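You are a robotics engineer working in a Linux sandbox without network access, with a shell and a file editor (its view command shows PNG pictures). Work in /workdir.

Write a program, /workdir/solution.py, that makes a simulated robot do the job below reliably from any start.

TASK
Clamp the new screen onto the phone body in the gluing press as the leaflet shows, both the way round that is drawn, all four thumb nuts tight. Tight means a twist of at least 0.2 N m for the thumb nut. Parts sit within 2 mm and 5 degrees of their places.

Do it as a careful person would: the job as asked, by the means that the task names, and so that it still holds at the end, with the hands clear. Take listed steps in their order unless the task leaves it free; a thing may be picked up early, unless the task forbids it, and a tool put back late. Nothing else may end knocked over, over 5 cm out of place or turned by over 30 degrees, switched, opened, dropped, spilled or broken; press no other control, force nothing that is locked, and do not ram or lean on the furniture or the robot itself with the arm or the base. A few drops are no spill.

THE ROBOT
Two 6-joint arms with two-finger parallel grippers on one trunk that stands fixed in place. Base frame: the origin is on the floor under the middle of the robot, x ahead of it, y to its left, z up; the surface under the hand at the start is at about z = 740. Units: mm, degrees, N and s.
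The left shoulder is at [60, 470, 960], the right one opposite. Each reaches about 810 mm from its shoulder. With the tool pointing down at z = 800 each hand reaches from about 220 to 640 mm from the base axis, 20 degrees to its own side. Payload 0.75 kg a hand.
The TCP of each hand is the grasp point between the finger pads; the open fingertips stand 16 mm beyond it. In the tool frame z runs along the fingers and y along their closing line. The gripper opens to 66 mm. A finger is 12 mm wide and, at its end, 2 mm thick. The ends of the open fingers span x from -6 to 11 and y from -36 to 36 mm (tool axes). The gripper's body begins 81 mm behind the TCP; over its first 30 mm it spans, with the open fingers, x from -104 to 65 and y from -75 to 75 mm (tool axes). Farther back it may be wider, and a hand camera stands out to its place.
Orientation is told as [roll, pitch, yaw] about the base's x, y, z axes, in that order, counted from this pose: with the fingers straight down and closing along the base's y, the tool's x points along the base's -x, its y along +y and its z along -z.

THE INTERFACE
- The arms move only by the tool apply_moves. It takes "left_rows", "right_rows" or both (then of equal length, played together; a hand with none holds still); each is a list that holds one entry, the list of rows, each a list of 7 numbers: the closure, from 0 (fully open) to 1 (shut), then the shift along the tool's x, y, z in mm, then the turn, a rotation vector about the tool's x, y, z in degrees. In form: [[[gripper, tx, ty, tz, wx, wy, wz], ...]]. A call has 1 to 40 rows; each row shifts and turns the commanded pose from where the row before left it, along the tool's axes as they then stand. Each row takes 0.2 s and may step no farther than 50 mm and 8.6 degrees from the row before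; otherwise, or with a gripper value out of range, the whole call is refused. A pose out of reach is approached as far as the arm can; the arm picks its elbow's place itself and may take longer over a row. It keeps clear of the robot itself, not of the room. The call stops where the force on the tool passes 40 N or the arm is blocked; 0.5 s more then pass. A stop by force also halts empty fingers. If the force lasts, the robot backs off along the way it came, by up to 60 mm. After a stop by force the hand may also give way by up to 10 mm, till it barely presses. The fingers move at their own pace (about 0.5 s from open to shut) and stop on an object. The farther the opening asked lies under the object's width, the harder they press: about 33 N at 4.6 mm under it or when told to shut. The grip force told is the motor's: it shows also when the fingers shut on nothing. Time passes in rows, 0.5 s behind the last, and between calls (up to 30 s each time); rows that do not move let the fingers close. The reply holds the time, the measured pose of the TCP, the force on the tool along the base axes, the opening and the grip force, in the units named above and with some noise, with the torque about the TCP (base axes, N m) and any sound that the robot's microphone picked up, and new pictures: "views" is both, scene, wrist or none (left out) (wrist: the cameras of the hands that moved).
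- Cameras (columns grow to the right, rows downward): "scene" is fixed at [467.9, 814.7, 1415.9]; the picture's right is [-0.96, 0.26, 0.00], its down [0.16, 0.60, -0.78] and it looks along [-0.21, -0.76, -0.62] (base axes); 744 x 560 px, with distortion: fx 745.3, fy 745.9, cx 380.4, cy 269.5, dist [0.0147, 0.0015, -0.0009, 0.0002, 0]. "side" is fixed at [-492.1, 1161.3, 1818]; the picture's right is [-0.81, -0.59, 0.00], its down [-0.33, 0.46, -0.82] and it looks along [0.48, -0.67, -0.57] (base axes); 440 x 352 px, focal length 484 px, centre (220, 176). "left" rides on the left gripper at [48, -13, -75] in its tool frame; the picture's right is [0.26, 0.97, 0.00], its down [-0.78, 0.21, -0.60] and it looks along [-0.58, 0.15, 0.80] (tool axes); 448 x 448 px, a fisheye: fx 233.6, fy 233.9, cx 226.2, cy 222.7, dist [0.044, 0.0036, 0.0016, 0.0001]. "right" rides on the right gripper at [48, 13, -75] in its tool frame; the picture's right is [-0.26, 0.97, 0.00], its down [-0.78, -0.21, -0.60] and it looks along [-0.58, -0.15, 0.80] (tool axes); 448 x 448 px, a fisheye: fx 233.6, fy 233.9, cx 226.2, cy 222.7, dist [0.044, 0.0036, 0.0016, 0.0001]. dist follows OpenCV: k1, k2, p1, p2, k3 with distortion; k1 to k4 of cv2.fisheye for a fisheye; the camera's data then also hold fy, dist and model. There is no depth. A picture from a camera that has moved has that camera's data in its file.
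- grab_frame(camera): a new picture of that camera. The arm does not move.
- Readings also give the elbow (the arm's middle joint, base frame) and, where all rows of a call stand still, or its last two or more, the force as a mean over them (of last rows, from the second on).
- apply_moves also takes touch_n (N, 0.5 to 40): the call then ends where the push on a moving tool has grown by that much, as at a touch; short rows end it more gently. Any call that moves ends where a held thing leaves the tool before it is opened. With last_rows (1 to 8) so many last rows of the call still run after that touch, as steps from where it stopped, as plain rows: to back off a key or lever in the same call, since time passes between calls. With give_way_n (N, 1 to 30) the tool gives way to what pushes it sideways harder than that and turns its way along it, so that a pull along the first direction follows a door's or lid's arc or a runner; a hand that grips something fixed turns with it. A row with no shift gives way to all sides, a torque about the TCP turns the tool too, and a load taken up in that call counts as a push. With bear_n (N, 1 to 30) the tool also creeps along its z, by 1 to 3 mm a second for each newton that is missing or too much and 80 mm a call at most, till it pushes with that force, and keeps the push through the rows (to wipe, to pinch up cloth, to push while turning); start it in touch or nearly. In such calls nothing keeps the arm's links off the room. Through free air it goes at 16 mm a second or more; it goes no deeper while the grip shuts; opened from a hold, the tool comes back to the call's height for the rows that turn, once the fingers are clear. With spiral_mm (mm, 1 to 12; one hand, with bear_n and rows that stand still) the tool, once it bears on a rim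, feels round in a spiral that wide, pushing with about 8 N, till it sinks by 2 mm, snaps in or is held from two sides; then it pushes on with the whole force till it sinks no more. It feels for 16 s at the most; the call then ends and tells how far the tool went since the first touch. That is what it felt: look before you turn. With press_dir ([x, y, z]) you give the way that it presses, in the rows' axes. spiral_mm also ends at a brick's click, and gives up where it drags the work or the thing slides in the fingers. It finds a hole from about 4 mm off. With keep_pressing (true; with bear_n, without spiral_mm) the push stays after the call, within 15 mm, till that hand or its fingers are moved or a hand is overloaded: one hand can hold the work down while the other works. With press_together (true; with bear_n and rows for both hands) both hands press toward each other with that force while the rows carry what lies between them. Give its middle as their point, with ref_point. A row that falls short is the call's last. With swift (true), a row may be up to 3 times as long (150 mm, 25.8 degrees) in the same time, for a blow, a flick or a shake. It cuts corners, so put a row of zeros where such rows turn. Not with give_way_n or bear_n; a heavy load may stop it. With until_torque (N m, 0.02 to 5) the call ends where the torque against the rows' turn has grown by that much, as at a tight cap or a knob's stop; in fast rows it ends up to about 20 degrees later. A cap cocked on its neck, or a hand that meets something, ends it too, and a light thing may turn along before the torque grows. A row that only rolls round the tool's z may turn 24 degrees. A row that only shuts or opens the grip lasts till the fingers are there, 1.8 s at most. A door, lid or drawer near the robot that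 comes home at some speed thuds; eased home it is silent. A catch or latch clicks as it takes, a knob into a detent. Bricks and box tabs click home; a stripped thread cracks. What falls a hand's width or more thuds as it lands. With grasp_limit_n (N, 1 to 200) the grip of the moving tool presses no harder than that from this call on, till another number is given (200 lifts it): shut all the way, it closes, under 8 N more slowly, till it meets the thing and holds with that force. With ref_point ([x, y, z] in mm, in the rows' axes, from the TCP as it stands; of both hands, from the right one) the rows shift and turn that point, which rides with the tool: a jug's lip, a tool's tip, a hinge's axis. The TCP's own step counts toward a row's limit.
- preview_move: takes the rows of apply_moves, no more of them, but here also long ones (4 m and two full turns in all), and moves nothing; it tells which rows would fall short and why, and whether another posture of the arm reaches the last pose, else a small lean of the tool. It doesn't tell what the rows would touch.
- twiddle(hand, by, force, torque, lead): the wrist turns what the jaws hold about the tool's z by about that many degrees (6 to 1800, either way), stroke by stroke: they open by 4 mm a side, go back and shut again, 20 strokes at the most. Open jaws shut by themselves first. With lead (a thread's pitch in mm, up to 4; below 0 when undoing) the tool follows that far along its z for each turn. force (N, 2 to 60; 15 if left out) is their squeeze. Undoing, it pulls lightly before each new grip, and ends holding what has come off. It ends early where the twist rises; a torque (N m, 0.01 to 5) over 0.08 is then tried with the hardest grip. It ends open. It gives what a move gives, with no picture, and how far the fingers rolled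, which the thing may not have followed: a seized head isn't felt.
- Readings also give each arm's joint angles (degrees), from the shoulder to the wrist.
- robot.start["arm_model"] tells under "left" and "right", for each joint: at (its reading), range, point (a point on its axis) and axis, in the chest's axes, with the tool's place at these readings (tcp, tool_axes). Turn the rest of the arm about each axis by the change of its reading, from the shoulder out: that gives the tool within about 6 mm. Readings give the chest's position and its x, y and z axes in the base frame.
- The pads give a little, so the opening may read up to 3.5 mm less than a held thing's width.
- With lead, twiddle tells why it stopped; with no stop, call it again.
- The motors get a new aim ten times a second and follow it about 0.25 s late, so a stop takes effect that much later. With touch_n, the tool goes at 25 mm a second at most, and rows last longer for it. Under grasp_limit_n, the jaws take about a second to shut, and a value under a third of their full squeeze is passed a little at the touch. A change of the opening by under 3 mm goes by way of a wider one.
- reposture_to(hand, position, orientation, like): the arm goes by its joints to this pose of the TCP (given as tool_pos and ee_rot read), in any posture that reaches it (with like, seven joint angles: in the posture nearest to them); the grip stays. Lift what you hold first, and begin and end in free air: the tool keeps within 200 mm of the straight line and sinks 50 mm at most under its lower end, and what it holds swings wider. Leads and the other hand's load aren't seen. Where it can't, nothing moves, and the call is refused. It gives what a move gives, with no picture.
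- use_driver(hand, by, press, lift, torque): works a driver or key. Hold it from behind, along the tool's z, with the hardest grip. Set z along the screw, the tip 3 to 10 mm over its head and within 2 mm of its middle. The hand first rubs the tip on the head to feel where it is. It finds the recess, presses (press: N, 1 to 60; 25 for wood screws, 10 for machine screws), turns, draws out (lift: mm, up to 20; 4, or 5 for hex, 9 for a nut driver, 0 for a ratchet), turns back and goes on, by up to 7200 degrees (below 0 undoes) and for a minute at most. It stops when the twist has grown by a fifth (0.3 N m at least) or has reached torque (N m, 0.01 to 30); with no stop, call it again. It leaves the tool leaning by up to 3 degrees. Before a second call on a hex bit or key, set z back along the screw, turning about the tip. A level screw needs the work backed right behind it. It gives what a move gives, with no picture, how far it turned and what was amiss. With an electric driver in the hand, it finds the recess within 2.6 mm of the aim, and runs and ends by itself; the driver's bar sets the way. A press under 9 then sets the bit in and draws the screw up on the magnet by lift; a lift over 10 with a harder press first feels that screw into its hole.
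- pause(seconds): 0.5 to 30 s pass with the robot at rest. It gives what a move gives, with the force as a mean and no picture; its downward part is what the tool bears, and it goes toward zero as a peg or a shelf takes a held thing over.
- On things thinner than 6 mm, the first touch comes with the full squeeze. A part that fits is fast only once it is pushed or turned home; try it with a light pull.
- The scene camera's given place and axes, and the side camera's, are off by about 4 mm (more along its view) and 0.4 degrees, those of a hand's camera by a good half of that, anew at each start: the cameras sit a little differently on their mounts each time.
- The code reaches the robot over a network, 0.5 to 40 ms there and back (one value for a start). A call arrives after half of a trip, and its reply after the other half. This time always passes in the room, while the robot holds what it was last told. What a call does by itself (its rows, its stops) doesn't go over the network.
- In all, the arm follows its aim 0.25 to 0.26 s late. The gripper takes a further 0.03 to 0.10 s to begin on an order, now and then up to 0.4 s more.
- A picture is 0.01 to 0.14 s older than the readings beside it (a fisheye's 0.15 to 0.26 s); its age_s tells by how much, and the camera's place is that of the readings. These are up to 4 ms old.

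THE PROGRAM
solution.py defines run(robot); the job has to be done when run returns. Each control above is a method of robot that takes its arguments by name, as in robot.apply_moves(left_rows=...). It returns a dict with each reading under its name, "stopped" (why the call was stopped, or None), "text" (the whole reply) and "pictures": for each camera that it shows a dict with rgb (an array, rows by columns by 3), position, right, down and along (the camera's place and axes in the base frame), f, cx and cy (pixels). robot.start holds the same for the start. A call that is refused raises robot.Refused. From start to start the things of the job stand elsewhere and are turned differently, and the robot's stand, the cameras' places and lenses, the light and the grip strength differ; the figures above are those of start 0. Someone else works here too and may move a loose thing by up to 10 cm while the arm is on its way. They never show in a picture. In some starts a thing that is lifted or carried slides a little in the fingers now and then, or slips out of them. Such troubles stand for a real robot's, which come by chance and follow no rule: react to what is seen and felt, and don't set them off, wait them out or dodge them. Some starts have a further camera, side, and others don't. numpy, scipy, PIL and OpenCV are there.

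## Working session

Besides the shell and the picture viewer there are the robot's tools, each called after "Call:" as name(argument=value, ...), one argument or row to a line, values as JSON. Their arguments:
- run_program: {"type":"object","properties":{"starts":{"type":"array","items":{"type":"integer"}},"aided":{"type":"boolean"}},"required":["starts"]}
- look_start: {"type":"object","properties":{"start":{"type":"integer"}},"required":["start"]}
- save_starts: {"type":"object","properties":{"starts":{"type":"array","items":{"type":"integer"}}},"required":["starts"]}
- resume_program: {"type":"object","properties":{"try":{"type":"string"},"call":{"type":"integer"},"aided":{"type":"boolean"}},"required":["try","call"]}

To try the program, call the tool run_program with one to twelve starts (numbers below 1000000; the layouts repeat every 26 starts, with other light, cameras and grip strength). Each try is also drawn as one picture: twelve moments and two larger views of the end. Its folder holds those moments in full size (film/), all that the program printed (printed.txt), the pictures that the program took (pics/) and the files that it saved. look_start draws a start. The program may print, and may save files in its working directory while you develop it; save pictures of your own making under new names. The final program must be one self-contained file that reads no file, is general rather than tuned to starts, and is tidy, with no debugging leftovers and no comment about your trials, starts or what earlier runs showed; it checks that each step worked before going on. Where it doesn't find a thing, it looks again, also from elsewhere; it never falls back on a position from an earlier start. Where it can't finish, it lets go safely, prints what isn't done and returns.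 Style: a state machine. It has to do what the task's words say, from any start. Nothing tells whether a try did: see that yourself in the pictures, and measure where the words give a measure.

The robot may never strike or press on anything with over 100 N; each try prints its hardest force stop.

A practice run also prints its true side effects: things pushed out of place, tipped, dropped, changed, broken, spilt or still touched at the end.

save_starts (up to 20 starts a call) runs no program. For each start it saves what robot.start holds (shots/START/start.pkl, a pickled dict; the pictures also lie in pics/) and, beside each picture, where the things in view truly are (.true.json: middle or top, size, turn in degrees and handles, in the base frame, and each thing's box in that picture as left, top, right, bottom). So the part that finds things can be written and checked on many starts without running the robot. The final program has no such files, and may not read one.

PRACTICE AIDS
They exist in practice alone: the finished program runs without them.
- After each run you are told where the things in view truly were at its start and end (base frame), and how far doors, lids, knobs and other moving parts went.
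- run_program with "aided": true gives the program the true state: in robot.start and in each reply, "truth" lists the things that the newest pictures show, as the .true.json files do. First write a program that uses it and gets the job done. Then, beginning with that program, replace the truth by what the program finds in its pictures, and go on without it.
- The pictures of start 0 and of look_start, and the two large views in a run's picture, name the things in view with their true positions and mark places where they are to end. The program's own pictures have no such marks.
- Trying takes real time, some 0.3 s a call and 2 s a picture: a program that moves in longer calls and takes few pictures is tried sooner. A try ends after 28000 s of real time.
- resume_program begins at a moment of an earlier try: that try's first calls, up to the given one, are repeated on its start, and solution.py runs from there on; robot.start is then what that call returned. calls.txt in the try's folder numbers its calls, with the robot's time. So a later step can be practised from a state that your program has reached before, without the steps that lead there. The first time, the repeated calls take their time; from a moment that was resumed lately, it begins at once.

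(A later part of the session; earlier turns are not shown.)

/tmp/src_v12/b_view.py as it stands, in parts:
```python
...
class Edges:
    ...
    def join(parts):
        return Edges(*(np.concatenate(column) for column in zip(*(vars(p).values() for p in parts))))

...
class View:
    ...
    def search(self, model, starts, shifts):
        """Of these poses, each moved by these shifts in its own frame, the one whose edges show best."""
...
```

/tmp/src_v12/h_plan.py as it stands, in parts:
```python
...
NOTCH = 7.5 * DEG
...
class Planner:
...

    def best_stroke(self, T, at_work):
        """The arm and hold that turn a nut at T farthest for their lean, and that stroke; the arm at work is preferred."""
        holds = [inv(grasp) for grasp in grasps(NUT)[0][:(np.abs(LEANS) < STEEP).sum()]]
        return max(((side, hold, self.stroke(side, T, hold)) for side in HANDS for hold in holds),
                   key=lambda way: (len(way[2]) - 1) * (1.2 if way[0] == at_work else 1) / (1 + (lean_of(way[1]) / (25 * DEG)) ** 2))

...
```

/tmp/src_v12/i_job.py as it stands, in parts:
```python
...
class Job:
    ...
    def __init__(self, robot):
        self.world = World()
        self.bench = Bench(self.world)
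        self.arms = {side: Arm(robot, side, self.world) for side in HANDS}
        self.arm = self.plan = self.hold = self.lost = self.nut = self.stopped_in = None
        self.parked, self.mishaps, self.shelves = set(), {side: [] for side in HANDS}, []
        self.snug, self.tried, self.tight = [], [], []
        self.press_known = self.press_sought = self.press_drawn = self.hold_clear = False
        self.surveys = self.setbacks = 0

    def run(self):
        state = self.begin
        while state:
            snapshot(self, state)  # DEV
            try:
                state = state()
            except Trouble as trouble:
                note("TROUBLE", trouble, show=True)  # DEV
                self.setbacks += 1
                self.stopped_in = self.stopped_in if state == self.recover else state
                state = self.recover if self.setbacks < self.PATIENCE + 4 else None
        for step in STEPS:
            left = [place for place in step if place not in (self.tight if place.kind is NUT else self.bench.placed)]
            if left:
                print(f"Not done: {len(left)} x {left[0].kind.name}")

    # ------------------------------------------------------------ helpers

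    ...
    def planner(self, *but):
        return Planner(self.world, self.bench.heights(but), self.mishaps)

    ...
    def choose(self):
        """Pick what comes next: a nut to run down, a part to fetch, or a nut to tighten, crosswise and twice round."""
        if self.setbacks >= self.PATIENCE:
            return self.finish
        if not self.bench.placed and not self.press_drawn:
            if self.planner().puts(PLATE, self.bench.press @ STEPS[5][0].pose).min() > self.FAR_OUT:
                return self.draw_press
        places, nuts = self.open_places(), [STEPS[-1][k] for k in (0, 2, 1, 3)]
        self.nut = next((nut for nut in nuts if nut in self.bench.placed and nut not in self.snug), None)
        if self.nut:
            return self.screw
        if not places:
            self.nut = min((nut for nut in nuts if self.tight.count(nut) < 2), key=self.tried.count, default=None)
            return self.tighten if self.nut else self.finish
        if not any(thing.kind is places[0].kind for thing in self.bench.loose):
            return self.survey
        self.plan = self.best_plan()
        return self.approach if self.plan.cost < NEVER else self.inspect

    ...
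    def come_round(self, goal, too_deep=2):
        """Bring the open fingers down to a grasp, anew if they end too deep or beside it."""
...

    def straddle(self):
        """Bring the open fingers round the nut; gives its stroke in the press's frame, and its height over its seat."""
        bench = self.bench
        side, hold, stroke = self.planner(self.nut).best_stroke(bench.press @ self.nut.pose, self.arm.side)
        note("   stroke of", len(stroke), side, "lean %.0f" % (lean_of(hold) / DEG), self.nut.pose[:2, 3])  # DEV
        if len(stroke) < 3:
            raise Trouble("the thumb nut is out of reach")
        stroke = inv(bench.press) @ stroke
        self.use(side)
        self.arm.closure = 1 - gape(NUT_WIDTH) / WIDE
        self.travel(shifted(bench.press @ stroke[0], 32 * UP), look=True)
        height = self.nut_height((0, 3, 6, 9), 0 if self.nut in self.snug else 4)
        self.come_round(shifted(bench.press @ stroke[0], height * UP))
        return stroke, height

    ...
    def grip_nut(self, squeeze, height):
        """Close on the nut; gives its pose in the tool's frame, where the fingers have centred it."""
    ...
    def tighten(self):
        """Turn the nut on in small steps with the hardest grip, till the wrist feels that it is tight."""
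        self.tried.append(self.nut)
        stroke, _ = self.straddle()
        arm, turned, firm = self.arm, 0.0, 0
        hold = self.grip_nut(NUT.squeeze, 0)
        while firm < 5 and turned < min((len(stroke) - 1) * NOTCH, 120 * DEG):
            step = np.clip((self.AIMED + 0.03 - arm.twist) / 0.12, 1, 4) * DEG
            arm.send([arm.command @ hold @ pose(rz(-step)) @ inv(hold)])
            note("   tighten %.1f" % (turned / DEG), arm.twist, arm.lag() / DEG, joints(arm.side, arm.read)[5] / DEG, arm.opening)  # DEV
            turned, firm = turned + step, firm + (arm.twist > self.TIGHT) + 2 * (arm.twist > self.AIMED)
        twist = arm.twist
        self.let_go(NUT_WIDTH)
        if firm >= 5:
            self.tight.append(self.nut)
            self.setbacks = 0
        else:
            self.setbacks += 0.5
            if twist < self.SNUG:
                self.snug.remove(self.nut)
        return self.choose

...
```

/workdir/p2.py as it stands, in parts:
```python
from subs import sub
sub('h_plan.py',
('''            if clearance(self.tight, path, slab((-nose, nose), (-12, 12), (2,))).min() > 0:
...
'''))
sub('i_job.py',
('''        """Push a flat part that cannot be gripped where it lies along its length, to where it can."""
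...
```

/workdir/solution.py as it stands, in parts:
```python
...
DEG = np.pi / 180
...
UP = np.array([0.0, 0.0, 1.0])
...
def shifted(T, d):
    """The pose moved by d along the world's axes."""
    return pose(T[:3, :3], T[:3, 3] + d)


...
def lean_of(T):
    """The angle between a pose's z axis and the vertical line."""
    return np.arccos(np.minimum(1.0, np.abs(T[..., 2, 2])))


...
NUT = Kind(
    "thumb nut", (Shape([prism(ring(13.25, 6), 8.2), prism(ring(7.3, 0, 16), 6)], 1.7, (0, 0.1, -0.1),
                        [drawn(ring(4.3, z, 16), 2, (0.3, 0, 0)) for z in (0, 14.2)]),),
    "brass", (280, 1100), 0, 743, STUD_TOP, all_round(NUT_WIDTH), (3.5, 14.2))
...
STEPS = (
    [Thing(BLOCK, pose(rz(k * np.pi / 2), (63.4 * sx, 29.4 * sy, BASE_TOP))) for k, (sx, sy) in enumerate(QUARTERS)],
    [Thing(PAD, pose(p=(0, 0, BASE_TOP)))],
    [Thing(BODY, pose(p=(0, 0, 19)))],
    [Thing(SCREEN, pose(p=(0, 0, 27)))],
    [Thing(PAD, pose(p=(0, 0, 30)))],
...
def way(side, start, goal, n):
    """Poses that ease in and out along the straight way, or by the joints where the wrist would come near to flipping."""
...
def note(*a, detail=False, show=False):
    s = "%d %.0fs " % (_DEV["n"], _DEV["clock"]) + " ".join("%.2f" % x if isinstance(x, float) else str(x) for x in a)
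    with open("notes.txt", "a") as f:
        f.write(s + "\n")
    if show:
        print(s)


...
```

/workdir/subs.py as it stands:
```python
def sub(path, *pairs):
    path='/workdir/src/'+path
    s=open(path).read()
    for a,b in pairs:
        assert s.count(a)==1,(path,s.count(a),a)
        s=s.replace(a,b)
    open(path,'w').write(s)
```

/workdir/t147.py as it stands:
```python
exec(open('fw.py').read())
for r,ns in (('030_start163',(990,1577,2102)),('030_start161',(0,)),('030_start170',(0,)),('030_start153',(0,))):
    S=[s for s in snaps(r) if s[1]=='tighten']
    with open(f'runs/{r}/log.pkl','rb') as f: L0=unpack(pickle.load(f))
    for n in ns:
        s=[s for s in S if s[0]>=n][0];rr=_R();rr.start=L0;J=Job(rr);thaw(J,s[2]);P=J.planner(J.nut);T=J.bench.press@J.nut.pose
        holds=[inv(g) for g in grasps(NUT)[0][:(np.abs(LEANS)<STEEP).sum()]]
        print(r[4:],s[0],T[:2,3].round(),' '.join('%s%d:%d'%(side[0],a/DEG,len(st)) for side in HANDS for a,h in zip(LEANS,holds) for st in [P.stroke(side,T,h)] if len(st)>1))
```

```bash
cd /workdir; cat > t149.py <<'E'
import glob,re,sys
import numpy as np
A=[]
for f in sorted(glob.glob('runs/02[6-9]_*/notes.txt')+glob.glob('runs/030_*/notes.txt')):
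    cur=None
    for l in open(f):
        if 'STATE' in l:
            if cur and cur['t']: A.append(cur)
            cur=dict(t=[],o=[],a=[],bad=False,lean=0,run=f[5:17],n=l.split()[0],z=0,g=0) if 'STATE tighten' in l else None
        elif cur is not None:
            m=re.search(r'stroke of (\d+) (\w+) lean (\d+)',l)
            if m: cur.update(lean=int(m.group(3)),side=m.group(2)[0])
            m=re.search(r' grip (\S+) \[(.*)\]',l)
            if m: cur['g']=float(m.group(1));cur['p']=[float(x) for x in m.group(2).split()]
            m=re.search(r' tighten (\S+) (\S+) .* (\S+)$',l)
            if m: cur['t'].append(float(m.group(2)));cur['a'].append(float(m.group(1)));cur['o'].append(float(m.group(3)))
            if 'TROUBLE' in l: cur['bad']=True
ok=0;rises=[]
for c in A:
    t,o=np.array(c['t']),np.array(c['o'])
    firm=(t>0.27).sum()+2*(t>0.35).sum()
    rise=(o-np.minimum.accumulate(o))
    good=firm>=5 or (firm>=3 and t[-1]>0.265 and c['a'][-1]<60)
    if good: ok+=1;rises.append(rise.max())
    if not good or rise.max()>0.9:
        k=np.argmax(rise>1.0) if (rise>1.0).any() else -1
        print(c['run'],c['n'],c['side'],c['lean'],'good' if good else 'BAD','firm',firm,'rise %.1f at %.0f of %.0f'%(rise.max(),c['a'][k],c['a'][-1]),'peak before %.2f'%t[:k if k>0 else None].max(),'peak %.2f'%t.max(),c['g'],np.round(c['p'],1))
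print(len(A),ok,np.percentile(rises,[50,90,97,100]))
E
python t149.py; python t147.py 2>&1 | cut -c1-200
```

```text
026_start88/ 867 r 14 good firm 5 rise 1.5 at 51 of 70 peak before 0.32 peak 0.34 25.5 [ 0.4  0.5 10.6]
026_start88/ 984 r 14 good firm 3 rise 1.3 at 20 of 45 peak before 0.30 peak 0.30 24.3 [ 0.6  0.3 13.2]
028_start107 776 r 7 BAD firm 0 rise 0.0 at 119 of 119 peak before 0.07 peak 0.07 25.8 [ 0.3 -0.8 12.3]
028_start115 816 r 21 good firm 5 rise 1.0 at 49 of 49 peak before 0.31 peak 0.31 24.8 [-0.6 -0.7 12.4]
029_start130 796 r 21 BAD firm 3 rise 1.9 at 35 of 108 peak before 0.29 peak 0.29 26.1 [ 0.1 -0.5 12.4]
029_start130 948 r 21 good firm 4 rise 1.2 at 31 of 31 peak before 0.31 peak 0.31 26.1 [ 0.9 -0.7 11.7]
029_start131 922 l 0 BAD firm 0 rise 0.0 at 15 of 15 peak before 0.16 peak 0.16 24.6 [ 1.  -2.3 17.4]
029_start136 749 l 7 BAD firm 0 rise 0.0 at 117 of 117 peak before 0.07 peak 0.07 25.7 [ 0.9  0.1 11.4]
029_start145 947 l 0 BAD firm 2 rise 0.0 at 3 of 3 peak before 0.35 peak 0.35 25.2 [ 1.9  0.8 10.7]
029_start147 1165 r 0 BAD firm 2 rise 0.0 at 2 of 2 peak before 0.35 peak 0.35 24.1 [-0.2 -0.6 11.2]
029_start148 785 r 7 BAD firm 0 rise 0.0 at 118 of 118 peak before 0.10 peak 0.10 24.1 [ 1.8 -1.8 16.8]
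030_start155 853 l 0 BAD firm 2 rise 0.1 at 27 of 27 peak before 0.35 peak 0.35 25.7 [ 2.6 -0.4 10.9]
030_start158 974 l 0 BAD firm 2 rise 0.0 at 3 of 3 peak before 0.35 peak 0.35 24.4 [ 0.8 -0.  11. ]
030_start163 990 l 27 BAD firm 0 rise 1.0 at 86 of 86 peak before 0.25 peak 0.25 24.6 [ 0.5  0.6 13. ]
030_start163 1065 l 0 good firm 6 rise 0.9 at 46 of 46 peak before 0.37 peak 0.37 25.6 [ 1.9 -0.3  9. ]
030_start163 1138 l 27 BAD firm 1 rise 1.9 at 10 of 80 peak before 0.28 peak 0.28 24.2 [ 0.8 -0.  11.4]
030_start163 1250 l 27 BAD firm 3 rise 1.8 at 13 of 81 peak before 0.31 peak 0.31 24.3 [ 1.2 -0.8 15.2]
030_start163 1322 l 27 BAD firm 2 rise 1.9 at 22 of 88 peak before 0.29 peak 0.29 25.6 [ 1.   1.1 11.9]
030_start163 1394 l 27 BAD firm 0 rise 1.2 at 28 of 77 peak before 0.22 peak 0.24 26.0 [ 0.3  1.  12.6]
030_start163 1469 l 27 BAD firm 0 rise 0.7 at 76 of 76 peak before 0.21 peak 0.21 25.9 [ 0.3  1.  11.9]
030_start163 1521 l 27 BAD firm 0 rise 1.1 at 35 of 82 peak before 0.21 peak 0.24 25.9 [-0.5  0.6 11.9]
030_start163 1602 l 27 BAD firm 0 rise 0.6 at 74 of 74 peak before 0.24 peak 0.24 25.6 [-0.6  1.8 12.1]
030_start163 1642 l 27 BAD firm 1 rise 1.7 at 24 of 82 peak before 0.30 peak 0.30 26.0 [ 2.   1.6 11.5]
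030_start163 1702 l 27 BAD firm 0 rise 1.0 at 80 of 80 peak before 0.24 peak 0.24 25.7 [-0.4  1.4 11.8]
030_start163 1750 l 27 BAD firm 0 rise 1.5 at 26 of 81 peak before 0.25 peak 0.27 26.0 [-0.1  1.  12.5]
030_start163 1813 l 27 BAD firm 0 rise 1.1 at 29 of 78 peak before 0.25 peak 0.25 26.1 [-0.6  1.4 12.8]
030_start163 1861 l 27 BAD firm 0 rise 1.3 at 30 of 78 peak before 0.21 peak 0.21 26.2 [-1.   2.1 13.5]
030_start163 1913 l 27 BAD firm 0 rise 1.1 at 27 of 70 peak before 0.23 peak 0.23 24.8 [-1.4  0.9 12.2]
030_start163 1966 l 27 BAD firm 1 rise 1.9 at 21 of 74 peak before 0.30 peak 0.30 25.4 [ 1.6  1.3 12.4]
030_start163 2012 l 27 BAD firm 0 rise 1.3 at 22 of 71 peak before 0.26 peak 0.26 24.8 [-0.2  1.2 12.2]
030_start163 2053 l 27 BAD firm 1 rise 1.5 at 27 of 74 peak before 0.28 peak 0.28 25.4 [ 1.5  0.7 12.6]
030_start163 2102 l 33 BAD firm 0 rise 0.9 at 83 of 83 peak before 0.21 peak 0.21 26.0 [-0.   0.8 11.5]
030_start163 2148 l 33 BAD firm 0 rise 1.7 at 33 of 87 peak before 0.25 peak 0.25 26.0 [ 1.6  1.6 12. ]
030_start163 2196 l 33 BAD firm 0 rise 1.7 at 31 of 90 peak before 0.26 peak 0.26 26.0 [ 0.6  1.2 12.2]
030_start163 2287 l 33 BAD firm 0 rise 1.7 at 34 of 78 peak before 0.18 peak 0.22 26.0 [ 0.8  1.2 13.9]
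030_start163 2331 l 33 BAD firm 0 rise 1.1 at 38 of 76 peak before 0.23 peak 0.23 26.2 [-0.6  1.  13.1]
030_start163 2374 l 33 BAD firm 0 rise 1.4 at 34 of 75 peak before 0.27 peak 0.27 25.8 [ 0.4  0.9 12.8]
030_start163 2416 l 33 BAD firm 0 rise 0.6 at 77 of 77 peak before 0.21 peak 0.21 26.3 [-1.6  1.4 12.4]
030_start163 2465 l 27 BAD firm 1 rise 1.9 at 17 of 59 peak before 0.27 peak 0.29 25.0 [ 2.5  1.4 13. ]
030_start163 2512 l 33 BAD firm 0 rise 1.4 at 26 of 74 peak before 0.19 peak 0.22 25.9 [ 1.1  1.6 13.7]
030_start163 2575 l 33 BAD firm 0 rise 1.3 at 30 of 72 peak before 0.20 peak 0.21 25.6 [-1.1  1.1 12.6]
030_start164 797 l 7 BAD firm 0 rise 0.0 at 119 of 119 peak before 0.07 peak 0.07 25.7 [ 0.6  0.6 13.6]
030_start165 952 l 0 BAD firm 2 rise 0.0 at 2 of 2 peak before 0.35 peak 0.35 24.8 [-0.8  0.6 11.2]
030_start174 821 r 7 BAD firm 0 rise 0.1 at 120 of 120 peak before 0.08 peak 0.08 24.0 [ 0.6 -2.9 17.5]
377 338 [0.1   0.4   0.689 1.5  ]
start163 990 [547.  33.] l21:4 l-21:10 l27:6 l-27:14 l33:7 l-33:15 l39:8 l-39:16 l45:7 l-45:7 r33:3 r-33:7 r39:4 r-39:10 r45:5 r-45:11
start163 1577 [550.  31.] l21:4 l-21:10 l27:5 l-27:12 l33:6 l-33:14 l39:7 l-39:16 l45:7 l-45:7 r33:3 r-33:7 r39:4 r-39:9 r45:5 r-45:11
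start163 2102 [561.  25.] l-21:3 l27:5 l-27:10 l33:6 l-33:13 l39:7 l-39:14 l45:7 l-45:15 r33:2 r-33:5 r39:4 r-39:9 r45:5 r-45:10
start161 1014 [548. -31.] l33:3 l-33:7 l39:4 l-39:10 l45:5 l-45:11 r21:4 r-21:10 r27:5 r-27:13 r33:7 r-33:15 r39:8 r-39:16 r45:7 r-45:7
start170 1090 [579. -83.] r21:5 r-21:12 r27:7 r-27:15 r33:7 r-33:16 r39:8 r-39:17 r45:7 r-45:7
start153 805 [508.  26.] l14:5 l-14:13 l21:7 l-21:16 l27:7 l-27:17 l33:9 l-33:18 l39:9 l-39:19 l45:8 l-45:8 r21:2 r-21:4 r27:4 r-27:10 r33:6 r-33:12 r39:6 r-39:14 r45:7 r-45:14
```

```bash
cd /workdir; cat >> t149.py <<'E'
print('--- triggers')
for R,F in ((1.2,0.13),(1.2,0.16),(1.0,0.13)):
    g=0;b=[]
    for c in A:
        t,o=np.array(c['t']),np.array(c['o'])
        firm=np.cumsum((t>0.27)+2*(t>0.35))
        trig=(o-np.minimum.accumulate(o)>R)|(np.maximum.accumulate(t)-t>F)
        good=firm[-1]>=5 or (firm[-1]>=2 and t[-1]>0.265 and c['a'][-1]<58)
        if trig.any():
            k=trig.argmax()
            if good and k<len(t)-1: g+=1;print('  cut',c['run'],c['n'],c['a'][k],c['a'][-1],t[max(0,k-4):k+2])
            elif not good: b.append('%s:%.0f'%(c['run'][9:],c['a'][k]))
        elif not good: b.append('%s:none'%c['run'][9:])
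    print(R,F,'good cut',g,' '.join(b))
E
python t149.py | sed -n '/--- triggers/,$p'; head -3 runs/030_start163/calls.txt; tail -2 runs/030_start163/calls.txt; ls runs/030_start163
```

```text
--- triggers
  cut 026_start72/ 776 15.4 34.3 [0.19 0.15 0.2  0.13 0.12 0.03]
  cut 026_start72/ 806 10.7 29.0 [ 0.17  0.13  0.12  0.09  0.01 -0.11]
  cut 026_start74/ 852 11.5 25.3 [ 0.17  0.11  0.06  0.05 -0.04  0.1 ]
  cut 026_start74/ 942 9.8 30.4 [0.21 0.21 0.25 0.18 0.15 0.12]
  cut 026_start75/ 797 7.5 20.0 [ 0.15  0.09  0.1  -0.03  0.1 ]
  cut 026_start75/ 892 5.4 22.8 [0.17 0.09 0.01 0.06]
  cut 026_start75/ 911 12.2 27.9 [0.2  0.17 0.17 0.13 0.09 0.09]
  cut 026_start76/ 804 4.4 23.4 [0.23 0.22 0.04 0.1 ]
  cut 026_start76/ 883 6.8 28.0 [0.27 0.28 0.17 0.2  0.1  0.17]
  cut 026_start77/ 840 5.5 23.4 [ 0.12  0.09 -0.08  0.03]
  cut 026_start77/ 899 5.2 29.7 [ 0.16  0.04 -0.01  0.02]
  cut 026_start78/ 927 12.7 27.0 [ 0.12  0.09  0.02  0.04 -0.06  0.08]
  cut 026_start78/ 951 8.6 25.2 [ 0.15  0.17  0.13  0.12 -0.06  0.01]
  cut 026_start79/ 989 8.8 14.6 [0.23 0.24 0.23 0.24 0.06 0.33]
  cut 026_start79/ 1008 14.3 38.4 [ 0.24  0.18  0.17  0.21  0.1  -0.02]
  cut 026_start79/ 1121 14.2 41.8 [0.23 0.24 0.19 0.21 0.16 0.15]
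  cut 026_start84/ 723 15.1 37.8 [ 0.17  0.14  0.17  0.07  0.06 -0.08]
  cut 026_start84/ 868 8.5 27.1 [ 0.18  0.16  0.16  0.07  0.03 -0.  ]
  cut 026_start88/ 867 14.4 70.2 [0.17 0.25 0.12 0.15 0.08 0.12]
  cut 026_start88/ 952 20.9 26.3 [0.25 0.24 0.25 0.22 0.15 0.24]
  cut 026_start88/ 984 20.2 44.7 [0.26 0.25 0.26 0.24 0.22 0.2 ]
  cut 026_start88/ 1038 15.6 37.4 [0.13 0.11 0.1  0.11 0.04 0.01]
  cut 026_start88/ 1066 21.5 40.2 [0.16 0.11 0.23 0.29 0.05 0.07]
  cut 026_start92/ 1186 7.9 26.1 [ 0.11  0.11  0.08 -0.03 -0.07]
  cut 026_start92/ 1256 10.0 24.1 [ 0.13  0.09  0.05 -0.   -0.05  0.07]
  cut 026_start92/ 1279 8.9 29.0 [0.17 0.22 0.18 0.15 0.13 0.1 ]
  cut 026_start96/ 833 20.5 46.1 [ 0.19  0.18  0.18  0.07 -0.06  0.11]
  cut 028_start107 901 19.2 39.6 [ 0.18  0.14  0.12  0.1  -0.08  0.05]
  cut 028_start108 895 10.9 39.5 [0.18 0.17 0.08 0.09 0.03 0.  ]
  cut 028_start111 1003 13.5 36.6 [0.2  0.09 0.12 0.13 0.05 0.05]
  cut 028_start111 1035 18.0 38.5 [0.2  0.2  0.16 0.19 0.11 0.11]
  cut 028_start111 1093 10.4 21.0 [ 0.13  0.09  0.02  0.04 -0.02  0.11]
  cut 028_start111 1127 11.0 38.4 [0.25 0.2  0.22 0.2  0.11 0.14]
  cut 028_start111 1192 11.3 21.2 [ 0.1   0.06  0.04 -0.03 -0.06  0.16]
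  cut 028_start112 671 19.4 46.8 [0.23 0.18 0.19 0.16 0.13 0.15]
  cut 028_start112 738 19.0 52.6 [0.22 0.19 0.2  0.17 0.07 0.13]
  cut 028_start112 804 6.1 22.9 [ 0.04  0.01 -0.11 -0.01]
  cut 028_start113 802 24.9 49.5 [0.19 0.16 0.16 0.11 0.08 0.  ]
  cut 028_start113 838 4.7 22.0 [0.2  0.11 0.04 0.04]
  cut 028_start113 879 22.2 39.3 [ 0.17  0.2   0.15  0.12  0.08 -0.03]
  cut 028_start113 931 6.6 25.1 [0.22 0.17 0.14 0.05 0.08]
  cut 028_start115 816 28.3 48.9 [0.21 0.23 0.22 0.2  0.02 0.07]
  cut 028_start115 878 19.2 37.9 [0.15 0.08 0.11 0.05 0.01 0.04]
  cut 028_start116 883 15.0 40.6 [0.15 0.16 0.15 0.14 0.09 0.09]
  cut 028_start117 850 14.1 27.5 [0.12 0.07 0.09 0.06 0.01 0.03]
  cut 028_start120 751 11.5 38.2 [0.34 0.26 0.26 0.23 0.17 0.2 ]
  cut 028_start120 803 10.6 28.8 [ 0.19  0.14  0.11  0.11 -0.03  0.02]
  cut 028_start120 827 8.3 29.2 [ 0.09  0.08  0.01 -0.06  0.11]
  cut 028_start120 879 12.9 30.4 [0.24 0.24 0.2  0.18 0.13 0.11]
  cut 028_start120 908 8.7 32.4 [0.22 0.27 0.23 0.24 0.17 0.19]
  cut 028_start125 745 15.4 41.3 [0.17 0.24 0.22 0.16 0.15 0.15]
  cut 028_start125 779 14.7 40.7 [ 0.17  0.13  0.09  0.11 -0.   -0.1 ]
  cut 029_start130 877 12.1 44.5 [0.24 0.22 0.26 0.23 0.14 0.22]
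  cut 029_start130 913 9.1 44.3 [0.26 0.27 0.18 0.3  0.16 0.23]
  cut 029_start130 1013 12.2 28.8 [ 0.05  0.02  0.05  0.01 -0.09 -0.06]
  cut 029_start131 797 10.3 26.9 [ 0.12  0.09  0.08  0.03 -0.08  0.04]
  cut 029_start131 896 8.1 28.7 [0.22 0.18 0.17 0.17 0.05 0.07]
  cut 029_start136 812 6.5 20.5 [ 0.01 -0.02 -0.16  0.12]
  cut 029_start136 897 11.3 22.7 [ 0.12  0.08  0.02  0.02 -0.07  0.07]
  cut 029_start136 919 9.1 29.7 [ 0.23  0.17  0.18  0.1   0.09 -0.07]
  cut 029_start140 784 16.0 30.1 [ 0.1   0.17  0.11  0.09  0.02 -0.  ]
  cut 029_start145 848 17.1 43.2 [0.14 0.21 0.14 0.13 0.04 0.07]
  cut 029_start145 879 14.4 37.4 [0.23 0.21 0.2  0.19 0.14 0.1 ]
  cut 029_start147 1149 5.4 14.8 [ 0.1   0.06 -0.05  0.24]
  cut 029_start148 1001 10.5 22.3 [ 0.14  0.1   0.02  0.04 -0.04  0.06]
  cut 029_start148 1022 8.3 22.9 [ 0.14  0.04  0.06 -0.04 -0.14]
  cut 029_start149 856 4.9 25.7 [ 0.15  0.07 -0.03 -0.07]
  cut 029_start149 938 11.2 30.4 [ 0.14  0.13  0.11  0.03 -0.   -0.04]
  cut 029_start149 988 11.5 31.3 [0.16 0.16 0.15 0.13 0.05 0.04]
  cut 030_start153 851 18.7 38.8 [ 0.18  0.13  0.1   0.14 -0.04  0.03]
  cut 030_start153 918 9.2 30.5 [0.22 0.24 0.23 0.19 0.12 0.12]
  cut 030_start154 780 5.8 24.4 [ 0.1  -0.03 -0.06  0.02]
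  cut 030_start154 820 4.0 28.1 [0.27 0.18 0.11 0.07]
  cut 030_start154 868 12.1 27.1 [ 0.1   0.13  0.06  0.05 -0.04 -0.1 ]
  cut 030_start154 912 12.1 33.3 [ 0.19  0.18  0.18  0.16 -0.01  0.1 ]
  cut 030_start155 853 9.3 26.6 [ 0.17  0.15  0.11  0.07  0.01 -0.04]
  cut 030_start155 942 12.8 29.7 [ 0.17  0.13  0.11  0.06 -0.    0.01]
  cut 030_start158 908 10.5 27.8 [ 0.2   0.15  0.09  0.09  0.05 -0.05]
  cut 030_start158 955 10.7 23.2 [ 0.12  0.09  0.02  0.02 -0.08  0.04]
  cut 030_start158 987 7.6 31.6 [0.3  0.27 0.2  0.18 0.16 0.22]
  cut 030_start158 1015 8.2 21.8 [ 0.13  0.05  0.05 -0.1  -0.  ]
  cut 030_start159 788 5.4 29.0 [ 0.1   0.12 -0.08  0.03]
  cut 030_start160 993 10.2 38.5 [0.26 0.28 0.23 0.25 0.19 0.23]
  cut 030_start161 1085 14.5 41.9 [0.26 0.19 0.23 0.2  0.14 0.2 ]
  cut 030_start163 1065 21.7 46.3 [0.18 0.15 0.16 0.13 0.09 0.05]
  cut 030_start164 965 9.1 22.1 [ 0.04  0.04 -0.03 -0.14  0.13]
  cut 030_start165 852 12.2 31.4 [ 0.16  0.13  0.12  0.08 -0.01 -0.08]
  cut 030_start165 923 10.8 33.9 [0.26 0.18 0.18 0.22 0.12 0.13]
  cut 030_start170 1136 18.3 44.9 [0.22 0.15 0.2  0.21 0.11 0.12]
  cut 030_start174 959 14.1 38.0 [ 0.07  0.14  0.14  0.06 -0.07  0.06]
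  cut 030_start174 993 14.8 38.6 [0.21 0.21 0.15 0.11 0.1  0.07]
  cut 030_start174 1077 12.9 28.1 [ 0.14  0.07  0.04  0.04 -0.09  0.03]
1.2 0.13 good cut 92 107:none 130:35 131:none 136:none 148:none 163:27 163:14 163:14 163:26 163:42 163:36 163:44 163:31 163:24 163:42 163:28 163:35 163:32 163:29 163:20 163:27 163:29 163:47 163:14 163:10 163:11 163:10 163:30 163:8 163:17 163:28 163:30 164:none 174:none
  cut 026_start72/ 776 17.5 34.3 [ 0.15  0.2   0.13  0.12  0.03 -0.1 ]
  cut 026_start72/ 806 13.1 29.0 [ 0.13  0.12  0.09  0.01 -0.11  0.15]
  cut 026_start74/ 852 11.5 25.3 [ 0.17  0.11  0.06  0.05 -0.04  0.1 ]
  cut 026_start74/ 942 11.5 30.4 [0.21 0.25 0.18 0.15 0.12 0.11]
  cut 026_start75/ 797 7.5 20.0 [ 0.15  0.09  0.1  -0.03  0.1 ]
  cut 026_start75/ 911 12.2 27.9 [0.2  0.17 0.17 0.13 0.09 0.09]
  cut 026_start76/ 804 4.4 23.4 [0.23 0.22 0.04 0.1 ]
  cut 026_start76/ 883 6.8 28.0 [0.27 0.28 0.17 0.2  0.1  0.17]
  cut 026_start77/ 840 5.5 23.4 [ 0.12  0.09 -0.08  0.03]
  cut 026_start77/ 899 5.2 29.7 [ 0.16  0.04 -0.01  0.02]
  cut 026_start78/ 927 12.7 27.0 [ 0.12  0.09  0.02  0.04 -0.06  0.08]
  cut 026_start78/ 951 8.6 25.2 [ 0.15  0.17  0.13  0.12 -0.06  0.01]
  cut 026_start79/ 989 8.8 14.6 [0.23 0.24 0.23 0.24 0.06 0.33]
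  cut 026_start79/ 1008 15.7 38.4 [ 0.18  0.17  0.21  0.1  -0.02  0.06]
  cut 026_start79/ 1121 21.3 41.8 [0.16 0.15 0.15 0.17 0.09 0.06]
  cut 026_start84/ 723 17.7 37.8 [ 0.14  0.17  0.07  0.06 -0.08 -0.02]
  cut 026_start84/ 868 11.1 27.1 [ 0.16  0.16  0.07  0.03 -0.   -0.05]
  cut 026_start88/ 867 14.4 70.2 [0.17 0.25 0.12 0.15 0.08 0.12]
  cut 026_start88/ 984 20.2 44.7 [0.26 0.25 0.26 0.24 0.22 0.2 ]
  cut 026_start88/ 1038 15.6 37.4 [0.13 0.11 0.1  0.11 0.04 0.01]
  cut 026_start88/ 1066 21.5 40.2 [0.16 0.11 0.23 0.29 0.05 0.07]
  cut 026_start92/ 1186 10.4 26.1 [ 0.11  0.11  0.08 -0.03 -0.07  0.13]
  cut 026_start92/ 1256 10.0 24.1 [ 0.13  0.09  0.05 -0.   -0.05  0.07]
  cut 026_start92/ 1279 10.9 29.0 [0.22 0.18 0.15 0.13 0.1  0.01]
  cut 026_start96/ 833 20.5 46.1 [ 0.19  0.18  0.18  0.07 -0.06  0.11]
  cut 028_start107 901 19.2 39.6 [ 0.18  0.14  0.12  0.1  -0.08  0.05]
  cut 028_start108 895 13.4 39.5 [ 0.17  0.08  0.09  0.03  0.   -0.02]
  cut 028_start111 1003 13.5 36.6 [0.2  0.09 0.12 0.13 0.05 0.05]
  cut 028_start111 1035 18.0 38.5 [0.2  0.2  0.16 0.19 0.11 0.11]
  cut 028_start111 1127 14.7 38.4 [0.22 0.2  0.11 0.14 0.07 0.01]
  cut 028_start112 671 23.3 46.8 [0.19 0.16 0.13 0.15 0.1  0.05]
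  cut 028_start112 738 27.7 52.6 [ 0.07  0.13  0.09  0.1   0.05 -0.05]
  cut 028_start113 802 27.2 49.5 [ 0.16  0.16  0.11  0.08  0.   -0.08]
  cut 028_start113 838 9.7 22.0 [ 0.2   0.11  0.04  0.04 -0.06  0.11]
  cut 028_start113 879 22.2 39.3 [ 0.17  0.2   0.15  0.12  0.08 -0.03]
  cut 028_start113 931 6.6 25.1 [0.22 0.17 0.14 0.05 0.08]
  cut 028_start115 816 28.3 48.9 [0.21 0.23 0.22 0.2  0.02 0.07]
  cut 028_start115 878 19.2 37.9 [0.15 0.08 0.11 0.05 0.01 0.04]
  cut 028_start116 883 15.0 40.6 [0.15 0.16 0.15 0.14 0.09 0.09]
  cut 028_start117 850 14.1 27.5 [0.12 0.07 0.09 0.06 0.01 0.03]
  cut 028_start120 751 11.5 38.2 [0.34 0.26 0.26 0.23 0.17 0.2 ]
  cut 028_start120 803 10.6 28.8 [ 0.19  0.14  0.11  0.11 -0.03  0.02]
  cut 028_start120 879 12.9 30.4 [0.24 0.24 0.2  0.18 0.13 0.11]
  cut 028_start120 908 11.6 32.4 [0.23 0.24 0.17 0.19 0.11 0.14]
  cut 028_start125 745 21.1 41.3 [0.16 0.15 0.15 0.14 0.09 0.04]
  cut 028_start125 779 14.7 40.7 [ 0.17  0.13  0.09  0.11 -0.   -0.1 ]
  cut 029_start130 877 19.6 44.5 [0.22 0.21 0.19 0.15 0.1  0.11]
  cut 029_start130 913 15.9 44.3 [0.23 0.22 0.21 0.19 0.11 0.15]
  cut 029_start131 797 10.3 26.9 [ 0.12  0.09  0.08  0.03 -0.08  0.04]
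  cut 029_start131 896 8.1 28.7 [0.22 0.18 0.17 0.17 0.05 0.07]
  cut 029_start136 812 6.5 20.5 [ 0.01 -0.02 -0.16  0.12]
  cut 029_start136 897 11.3 22.7 [ 0.12  0.08  0.02  0.02 -0.07  0.07]
  cut 029_start136 919 11.4 29.7 [ 0.17  0.18  0.1   0.09 -0.07  0.08]
  cut 029_start140 784 16.0 30.1 [ 0.1   0.17  0.11  0.09  0.02 -0.  ]
  cut 029_start145 848 17.1 43.2 [0.14 0.21 0.14 0.13 0.04 0.07]
  cut 029_start145 879 16.0 37.4 [ 0.21  0.2   0.19  0.14  0.1  -0.13]
  cut 029_start148 1001 10.5 22.3 [ 0.14  0.1   0.02  0.04 -0.04  0.06]
  cut 029_start148 1022 8.3 22.9 [ 0.14  0.04  0.06 -0.04 -0.14]
  cut 029_start149 856 4.9 25.7 [ 0.15  0.07 -0.03 -0.07]
  cut 029_start149 938 14.1 30.4 [ 0.13  0.11  0.03 -0.   -0.04 -0.06]
  cut 029_start149 988 11.5 31.3 [0.16 0.16 0.15 0.13 0.05 0.04]
  cut 030_start153 851 18.7 38.8 [ 0.18  0.13  0.1   0.14 -0.04  0.03]
  cut 030_start153 918 15.1 30.5 [0.19 0.12 0.12 0.15 0.05 0.07]
  cut 030_start154 820 4.0 28.1 [0.27 0.18 0.11 0.07]
  cut 030_start154 868 12.1 27.1 [ 0.1   0.13  0.06  0.05 -0.04 -0.1 ]
  cut 030_start154 912 12.1 33.3 [ 0.19  0.18  0.18  0.16 -0.01  0.1 ]
  cut 030_start155 853 11.8 26.6 [ 0.15  0.11  0.07  0.01 -0.04 -0.02]
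  cut 030_start155 942 12.8 29.7 [ 0.17  0.13  0.11  0.06 -0.    0.01]
  cut 030_start158 908 13.0 27.8 [ 0.15  0.09  0.09  0.05 -0.05  0.03]
  cut 030_start158 955 10.7 23.2 [ 0.12  0.09  0.02  0.02 -0.08  0.04]
  cut 030_start158 987 12.4 31.6 [0.18 0.16 0.22 0.17 0.07 0.05]
  cut 030_start158 1015 8.2 21.8 [ 0.13  0.05  0.05 -0.1  -0.  ]
  cut 030_start159 788 5.4 29.0 [ 0.1   0.12 -0.08  0.03]
  cut 030_start160 993 14.1 38.5 [0.25 0.19 0.23 0.18 0.16 0.12]
  cut 030_start161 1085 14.5 41.9 [0.26 0.19 0.23 0.2  0.14 0.2 ]
  cut 030_start163 1065 21.7 46.3 [0.18 0.15 0.16 0.13 0.09 0.05]
  cut 030_start164 965 9.1 22.1 [ 0.04  0.04 -0.03 -0.14  0.13]
  cut 030_start165 852 12.2 31.4 [ 0.16  0.13  0.12  0.08 -0.01 -0.08]
  cut 030_start165 923 14.2 33.9 [ 0.18  0.22  0.12  0.13  0.03 -0.02]
  cut 030_start170 1136 18.3 44.9 [0.22 0.15 0.2  0.21 0.11 0.12]
  cut 030_start174 959 14.1 38.0 [ 0.07  0.14  0.14  0.06 -0.07  0.06]
  cut 030_start174 993 17.0 38.6 [ 0.21  0.15  0.11  0.1   0.07 -0.  ]
  cut 030_start174 1077 12.9 28.1 [ 0.14  0.07  0.04  0.04 -0.09  0.03]
1.2 0.16 good cut 83 107:none 130:35 131:none 136:none 148:none 163:27 163:14 163:14 163:26 163:60 163:36 163:44 163:31 163:24 163:42 163:28 163:41 163:32 163:29 163:23 163:27 163:29 163:52 163:14 163:31 163:37 163:10 163:36 163:8 163:17 163:28 163:30 164:none 174:none
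  cut 026_start72/ 776 15.4 34.3 [0.19 0.15 0.2  0.13 0.12 0.03]
  cut 026_start72/ 806 10.7 29.0 [ 0.17  0.13  0.12  0.09  0.01 -0.11]
  cut 026_start74/ 852 11.5 25.3 [ 0.17  0.11  0.06  0.05 -0.04  0.1 ]
  cut 026_start74/ 942 9.8 30.4 [0.21 0.21 0.25 0.18 0.15 0.12]
  cut 026_start75/ 797 7.5 20.0 [ 0.15  0.09  0.1  -0.03  0.1 ]
  cut 026_start75/ 892 5.4 22.8 [0.17 0.09 0.01 0.06]
  cut 026_start75/ 911 12.2 27.9 [0.2  0.17 0.17 0.13 0.09 0.09]
  cut 026_start76/ 804 4.4 23.4 [0.23 0.22 0.04 0.1 ]
  cut 026_start76/ 883 6.8 28.0 [0.27 0.28 0.17 0.2  0.1  0.17]
  cut 026_start77/ 840 5.5 23.4 [ 0.12  0.09 -0.08  0.03]
  cut 026_start77/ 899 5.2 29.7 [ 0.16  0.04 -0.01  0.02]
  cut 026_start78/ 927 12.7 27.0 [ 0.12  0.09  0.02  0.04 -0.06  0.08]
  cut 026_start78/ 951 8.6 25.2 [ 0.15  0.17  0.13  0.12 -0.06  0.01]
  cut 026_start79/ 989 8.8 14.6 [0.23 0.24 0.23 0.24 0.06 0.33]
  cut 026_start79/ 1008 14.3 38.4 [ 0.24  0.18  0.17  0.21  0.1  -0.02]
  cut 026_start79/ 1121 14.2 41.8 [0.23 0.24 0.19 0.21 0.16 0.15]
  cut 026_start84/ 723 15.1 37.8 [ 0.17  0.14  0.17  0.07  0.06 -0.08]
  cut 026_start84/ 868 8.5 27.1 [ 0.18  0.16  0.16  0.07  0.03 -0.  ]
  cut 026_start88/ 867 14.4 70.2 [0.17 0.25 0.12 0.15 0.08 0.12]
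  cut 026_start88/ 952 20.9 26.3 [0.25 0.24 0.25 0.22 0.15 0.24]
  cut 026_start88/ 984 20.2 44.7 [0.26 0.25 0.26 0.24 0.22 0.2 ]
  cut 026_start88/ 1038 15.6 37.4 [0.13 0.11 0.1  0.11 0.04 0.01]
  cut 026_start88/ 1066 21.5 40.2 [0.16 0.11 0.23 0.29 0.05 0.07]
  cut 026_start92/ 1186 7.9 26.1 [ 0.11  0.11  0.08 -0.03 -0.07]
  cut 026_start92/ 1256 10.0 24.1 [ 0.13  0.09  0.05 -0.   -0.05  0.07]
  cut 026_start92/ 1279 8.9 29.0 [0.17 0.22 0.18 0.15 0.13 0.1 ]
  cut 026_start96/ 833 20.5 46.1 [ 0.19  0.18  0.18  0.07 -0.06  0.11]
  cut 028_start107 901 19.2 39.6 [ 0.18  0.14  0.12  0.1  -0.08  0.05]
  cut 028_start108 895 10.9 39.5 [0.18 0.17 0.08 0.09 0.03 0.  ]
  cut 028_start111 1003 13.5 36.6 [0.2  0.09 0.12 0.13 0.05 0.05]
  cut 028_start111 1035 18.0 38.5 [0.2  0.2  0.16 0.19 0.11 0.11]
  cut 028_start111 1093 10.4 21.0 [ 0.13  0.09  0.02  0.04 -0.02  0.11]
  cut 028_start111 1127 11.0 38.4 [0.25 0.2  0.22 0.2  0.11 0.14]
  cut 028_start111 1192 11.3 21.2 [ 0.1   0.06  0.04 -0.03 -0.06  0.16]
  cut 028_start112 671 19.4 46.8 [0.23 0.18 0.19 0.16 0.13 0.15]
  cut 028_start112 738 19.0 52.6 [0.22 0.19 0.2  0.17 0.07 0.13]
  cut 028_start112 804 6.1 22.9 [ 0.04  0.01 -0.11 -0.01]
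  cut 028_start113 802 24.9 49.5 [0.19 0.16 0.16 0.11 0.08 0.  ]
  cut 028_start113 838 4.7 22.0 [0.2  0.11 0.04 0.04]
  cut 028_start113 879 22.2 39.3 [ 0.17  0.2   0.15  0.12  0.08 -0.03]
  cut 028_start113 931 6.6 25.1 [0.22 0.17 0.14 0.05 0.08]
  cut 028_start115 816 28.3 48.9 [0.21 0.23 0.22 0.2  0.02 0.07]
  cut 028_start115 878 19.2 37.9 [0.15 0.08 0.11 0.05 0.01 0.04]
  cut 028_start116 883 15.0 40.6 [0.15 0.16 0.15 0.14 0.09 0.09]
  cut 028_start117 850 14.1 27.5 [0.12 0.07 0.09 0.06 0.01 0.03]
  cut 028_start120 751 11.5 38.2 [0.34 0.26 0.26 0.23 0.17 0.2 ]
  cut 028_start120 803 10.6 28.8 [ 0.19  0.14  0.11  0.11 -0.03  0.02]
  cut 028_start120 827 8.3 29.2 [ 0.09  0.08  0.01 -0.06  0.11]
  cut 028_start120 879 12.9 30.4 [0.24 0.24 0.2  0.18 0.13 0.11]
  cut 028_start120 908 8.7 32.4 [0.22 0.27 0.23 0.24 0.17 0.19]
  cut 028_start125 745 15.4 41.3 [0.17 0.24 0.22 0.16 0.15 0.15]
  cut 028_start125 779 14.7 40.7 [ 0.17  0.13  0.09  0.11 -0.   -0.1 ]
  cut 029_start130 877 12.1 44.5 [0.24 0.22 0.26 0.23 0.14 0.22]
  cut 029_start130 913 9.1 44.3 [0.26 0.27 0.18 0.3  0.16 0.23]
  cut 029_start130 1013 12.2 28.8 [ 0.05  0.02  0.05  0.01 -0.09 -0.06]
  cut 029_start131 797 10.3 26.9 [ 0.12  0.09  0.08  0.03 -0.08  0.04]
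  cut 029_start131 896 8.1 28.7 [0.22 0.18 0.17 0.17 0.05 0.07]
  cut 029_start136 812 6.5 20.5 [ 0.01 -0.02 -0.16  0.12]
  cut 029_start136 897 11.3 22.7 [ 0.12  0.08  0.02  0.02 -0.07  0.07]
  cut 029_start136 919 9.1 29.7 [ 0.23  0.17  0.18  0.1   0.09 -0.07]
  cut 029_start140 784 16.0 30.1 [ 0.1   0.17  0.11  0.09  0.02 -0.  ]
  cut 029_start145 848 17.1 43.2 [0.14 0.21 0.14 0.13 0.04 0.07]
  cut 029_start145 879 14.4 37.4 [0.23 0.21 0.2  0.19 0.14 0.1 ]
  cut 029_start147 1149 5.4 14.8 [ 0.1   0.06 -0.05  0.24]
  cut 029_start148 1001 10.5 22.3 [ 0.14  0.1   0.02  0.04 -0.04  0.06]
  cut 029_start148 1022 8.3 22.9 [ 0.14  0.04  0.06 -0.04 -0.14]
  cut 029_start149 856 4.9 25.7 [ 0.15  0.07 -0.03 -0.07]
  cut 029_start149 938 11.2 30.4 [ 0.14  0.13  0.11  0.03 -0.   -0.04]
  cut 029_start149 988 11.5 31.3 [0.16 0.16 0.15 0.13 0.05 0.04]
  cut 030_start153 851 18.7 38.8 [ 0.18  0.13  0.1   0.14 -0.04  0.03]
  cut 030_start153 918 9.2 30.5 [0.22 0.24 0.23 0.19 0.12 0.12]
  cut 030_start154 780 5.8 24.4 [ 0.1  -0.03 -0.06  0.02]
  cut 030_start154 820 4.0 28.1 [0.27 0.18 0.11 0.07]
  cut 030_start154 868 12.1 27.1 [ 0.1   0.13  0.06  0.05 -0.04 -0.1 ]
  cut 030_start154 912 12.1 33.3 [ 0.19  0.18  0.18  0.16 -0.01  0.1 ]
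  cut 030_start155 853 9.3 26.6 [ 0.17  0.15  0.11  0.07  0.01 -0.04]
  cut 030_start155 942 12.8 29.7 [ 0.17  0.13  0.11  0.06 -0.    0.01]
  cut 030_start158 908 10.5 27.8 [ 0.2   0.15  0.09  0.09  0.05 -0.05]
  cut 030_start158 955 10.7 23.2 [ 0.12  0.09  0.02  0.02 -0.08  0.04]
  cut 030_start158 987 7.6 31.6 [0.3  0.27 0.2  0.18 0.16 0.22]
  cut 030_start158 1015 8.2 21.8 [ 0.13  0.05  0.05 -0.1  -0.  ]
  cut 030_start159 788 5.4 29.0 [ 0.1   0.12 -0.08  0.03]
  cut 030_start160 993 10.2 38.5 [0.26 0.28 0.23 0.25 0.19 0.23]
  cut 030_start161 1085 14.5 41.9 [0.26 0.19 0.23 0.2  0.14 0.2 ]
  cut 030_start163 1065 21.7 46.3 [0.18 0.15 0.16 0.13 0.09 0.05]
  cut 030_start164 965 9.1 22.1 [ 0.04  0.04 -0.03 -0.14  0.13]
  cut 030_start165 852 12.2 31.4 [ 0.16  0.13  0.12  0.08 -0.01 -0.08]
  cut 030_start165 923 10.8 33.9 [0.26 0.18 0.18 0.22 0.12 0.13]
  cut 030_start170 1136 18.3 44.9 [0.22 0.15 0.2  0.21 0.11 0.12]
  cut 030_start174 959 14.1 38.0 [ 0.07  0.14  0.14  0.06 -0.07  0.06]
  cut 030_start174 993 14.8 38.6 [0.21 0.21 0.15 0.11 0.1  0.07]
  cut 030_start174 1077 12.9 28.1 [ 0.14  0.07  0.04  0.04 -0.09  0.03]
1.0 0.13 good cut 92 107:none 130:35 131:none 136:none 148:none 163:27 163:10 163:13 163:22 163:28 163:36 163:35 163:31 163:24 163:42 163:26 163:29 163:30 163:27 163:20 163:22 163:27 163:47 163:14 163:10 163:11 163:10 163:30 163:8 163:17 163:26 163:30 164:none 174:none
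1 0.8 s reposture_to
2 1.6 s reposture_to
3 3.6 s apply_moves
2621 3084.3 s apply_moves
2622 3087.9 s apply_moves
calls.txt
film
film.png
keep.pkl
log.pkl
log.pkl1
log.pkl2
notes.txt
pics
printed.txt
snap.pkl
snap.pkl1
snap.pkl2
solution.py
```

```bash
cd /workdir; cp -r src /tmp/src_v12b; cat > e7.py <<'E'
exec(open('subs.py').read())
sub('h_plan.py',
('''    def best_stroke(self, T, at_work):
        """The arm and hold that turn a nut at T farthest for their lean, and that stroke; the arm at work is preferred."""
''','''    def best_stroke(self, T, at_work, enough):
        """The arm and hold that turn a nut at T farthest for their lean, and that stroke.

        No more than enough notches count, and the arm at work is preferred.
        """
'''),
('''                   key=lambda way: (len(way[2]) - 1) * (1.2 if way[0] == at_work else 1) / (1 + (lean_of(way[1]) / (25 * DEG)) ** 2))''',
'''                   key=lambda way: (min(len(way[2]) - 1, enough) * (1.2 if way[0] == at_work else 1)
                                    / (1 + (lean_of(way[1]) / (25 * DEG)) ** 2)))'''))
sub('i_job.py',
('''        self.snug, self.tried, self.tight = [], [], []
''','''        self.snug, self.tried, self.tight, self.twists = [], [], [], {}
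'''),
('''            except Trouble as trouble:
                note("TROUBLE", trouble, show=True)  # DEV
''','''            except Trouble as trouble:
                print(f"Recovering: {trouble}")
                note("TROUBLE", trouble)  # DEV
'''),
('''        for step in STEPS:
            left = [place for place in step if place not in (self.tight if place.kind is NUT else self.bench.placed)]
            if left:
                print(f"Not done: {len(left)} x {left[0].kind.name}")

''','''        self.report()

    def report(self):
        if self.twists:
            print("Thumb nuts tightened to", ", ".join(f"{twist:.2f}" for twist in self.twists.values()), "N m")
        for step in STEPS:
            left = [place for place in step if place not in (self.tight if place.kind is NUT else self.bench.placed)]
            if left:
                print(f"Not done: {len(left)} x {left[0].kind.name}")

'''),
('''            self.nut = min((nut for nut in nuts if self.tight.count(nut) < 2), key=self.tried.count, default=None)
''','''            due = [nut for nut in nuts if self.tight.count(nut) < (2 if self.tried.count(nut) < 5 else 1)]
            self.nut = min(due, key=self.tried.count, default=None)
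'''),
('''    def straddle(self):
        """Bring the open fingers round the nut; gives its stroke in the press's frame, and its height over its seat."""
        bench = self.bench
        side, hold, stroke = self.planner(self.nut).best_stroke(bench.press @ self.nut.pose, self.arm.side)
''','''    def straddle(self, firmly=False):
        """Bring the open fingers round the nut; gives its stroke in the press's frame, and its height over its seat.

        To hold it firmly, they go deeper and lean less, at the cost of a shorter stroke.
        """
        bench, (enough, deeper) = self.bench, (7, 2.5) if firmly else (np.inf, 0)
        side, hold, stroke = self.planner(self.nut).best_stroke(bench.press @ self.nut.pose, self.arm.side, enough)
'''),
('''        self.come_round(shifted(bench.press @ stroke[0], height * UP))
''','''        self.come_round(shifted(bench.press @ stroke[0], (height - deeper) * UP))
'''),
('''        """Turn the nut on in small steps with the hardest grip, till the wrist feels that it is tight."""
        self.tried.append(self.nut)
        stroke, _ = self.straddle()
        arm, turned, firm = self.arm, 0.0, 0
        hold = self.grip_nut(NUT.squeeze, 0)
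        while firm < 5 and turned < min((len(stroke) - 1) * NOTCH, 120 * DEG):
''','''        """Turn the nut on in small steps with the hardest grip, till it feels tight or the fingers ride up its corners."""
        failures = self.tried.count(self.nut) - self.tight.count(self.nut)
        self.tried.append(self.nut)
        stroke, _ = self.straddle(firmly=failures % 3 > 0)
        hold = self.grip_nut(NUT.squeeze, 0)
        arm, turned, firm, narrowest = self.arm, 0.0, 0, self.arm.opening
        while firm < 5 and turned < min((len(stroke) - 1) * NOTCH, 120 * DEG) and arm.opening < narrowest + 1.25:
'''),
('''            turned, firm = turned + step, firm + (arm.twist > self.TIGHT) + 2 * (arm.twist > self.AIMED)
''','''            turned, firm = turned + step, firm + (arm.twist > self.TIGHT) + 2 * (arm.twist > self.AIMED)
            narrowest = min(narrowest, arm.opening)
'''),
('''            self.tight.append(self.nut)
            self.setbacks = 0
''','''            self.tight.append(self.nut)
            self.twists[self.nut], self.setbacks = twist, 0
'''))
E
python e7.py && ./build.sh final && wc solution.py && grep -n "note(\|trace(view\|snapshot\|DEV\|open(\|pickle\|debug" solution.py; sed -n 1,40p solution.py; grep -n "class Thing" -B2 -A14 solution.py
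```

```text
  2197  14259 110380 solution.py
"""Clamp the new screen onto the phone body in the gluing press.

Units are mm and radians.  A pose is a 4x4 matrix; a small motion is a
6-vector (shift, turn) in the frame that it moves.
"""
import contextlib
import copy
import functools
import itertools
from dataclasses import dataclass, replace

import cv2
import numpy as np
from scipy.optimize import linear_sum_assignment
from scipy.spatial import ConvexHull
from scipy.spatial.transform import Rotation

cv2.setNumThreads(1)

DEG = np.pi / 180
TABLE = 740.0
UP = np.array([0.0, 0.0, 1.0])


class Trouble(Exception):
    """A step did not work; it may be tried again."""


# ---------------------------------------------------------------- rigid motions

def rx(a):
    c, s = np.cos(a), np.sin(a)
    return np.array([[1, 0, 0], [0, c, -s], [0, s, c]])


def ry(a):
    c, s = np.cos(a), np.sin(a)
    return np.array([[c, 0, s], [0, 1, 0], [-s, 0, c]])


709-
710-@dataclass(eq=False)
711:class Thing:
712-    """A loose part in the room's frame, or a part's place in the press's frame."""
713-    kind: Kind
714-    pose: np.ndarray
715-    merit: float = 0.0
716-    fallen: bool = False        # it may lie askew, and higher than usual
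717-    misplaced: bool = False     # it is in the press, and was seen not to sit right
718-
719-    @property
720-    def footing(self):
721-        return self.pose[2, 3] - self.kind.perch(self.pose)
722-
723-
724-# The leaflet's steps, each with its places in the press, whose arrow points along -x.
725-STEPS = (
```

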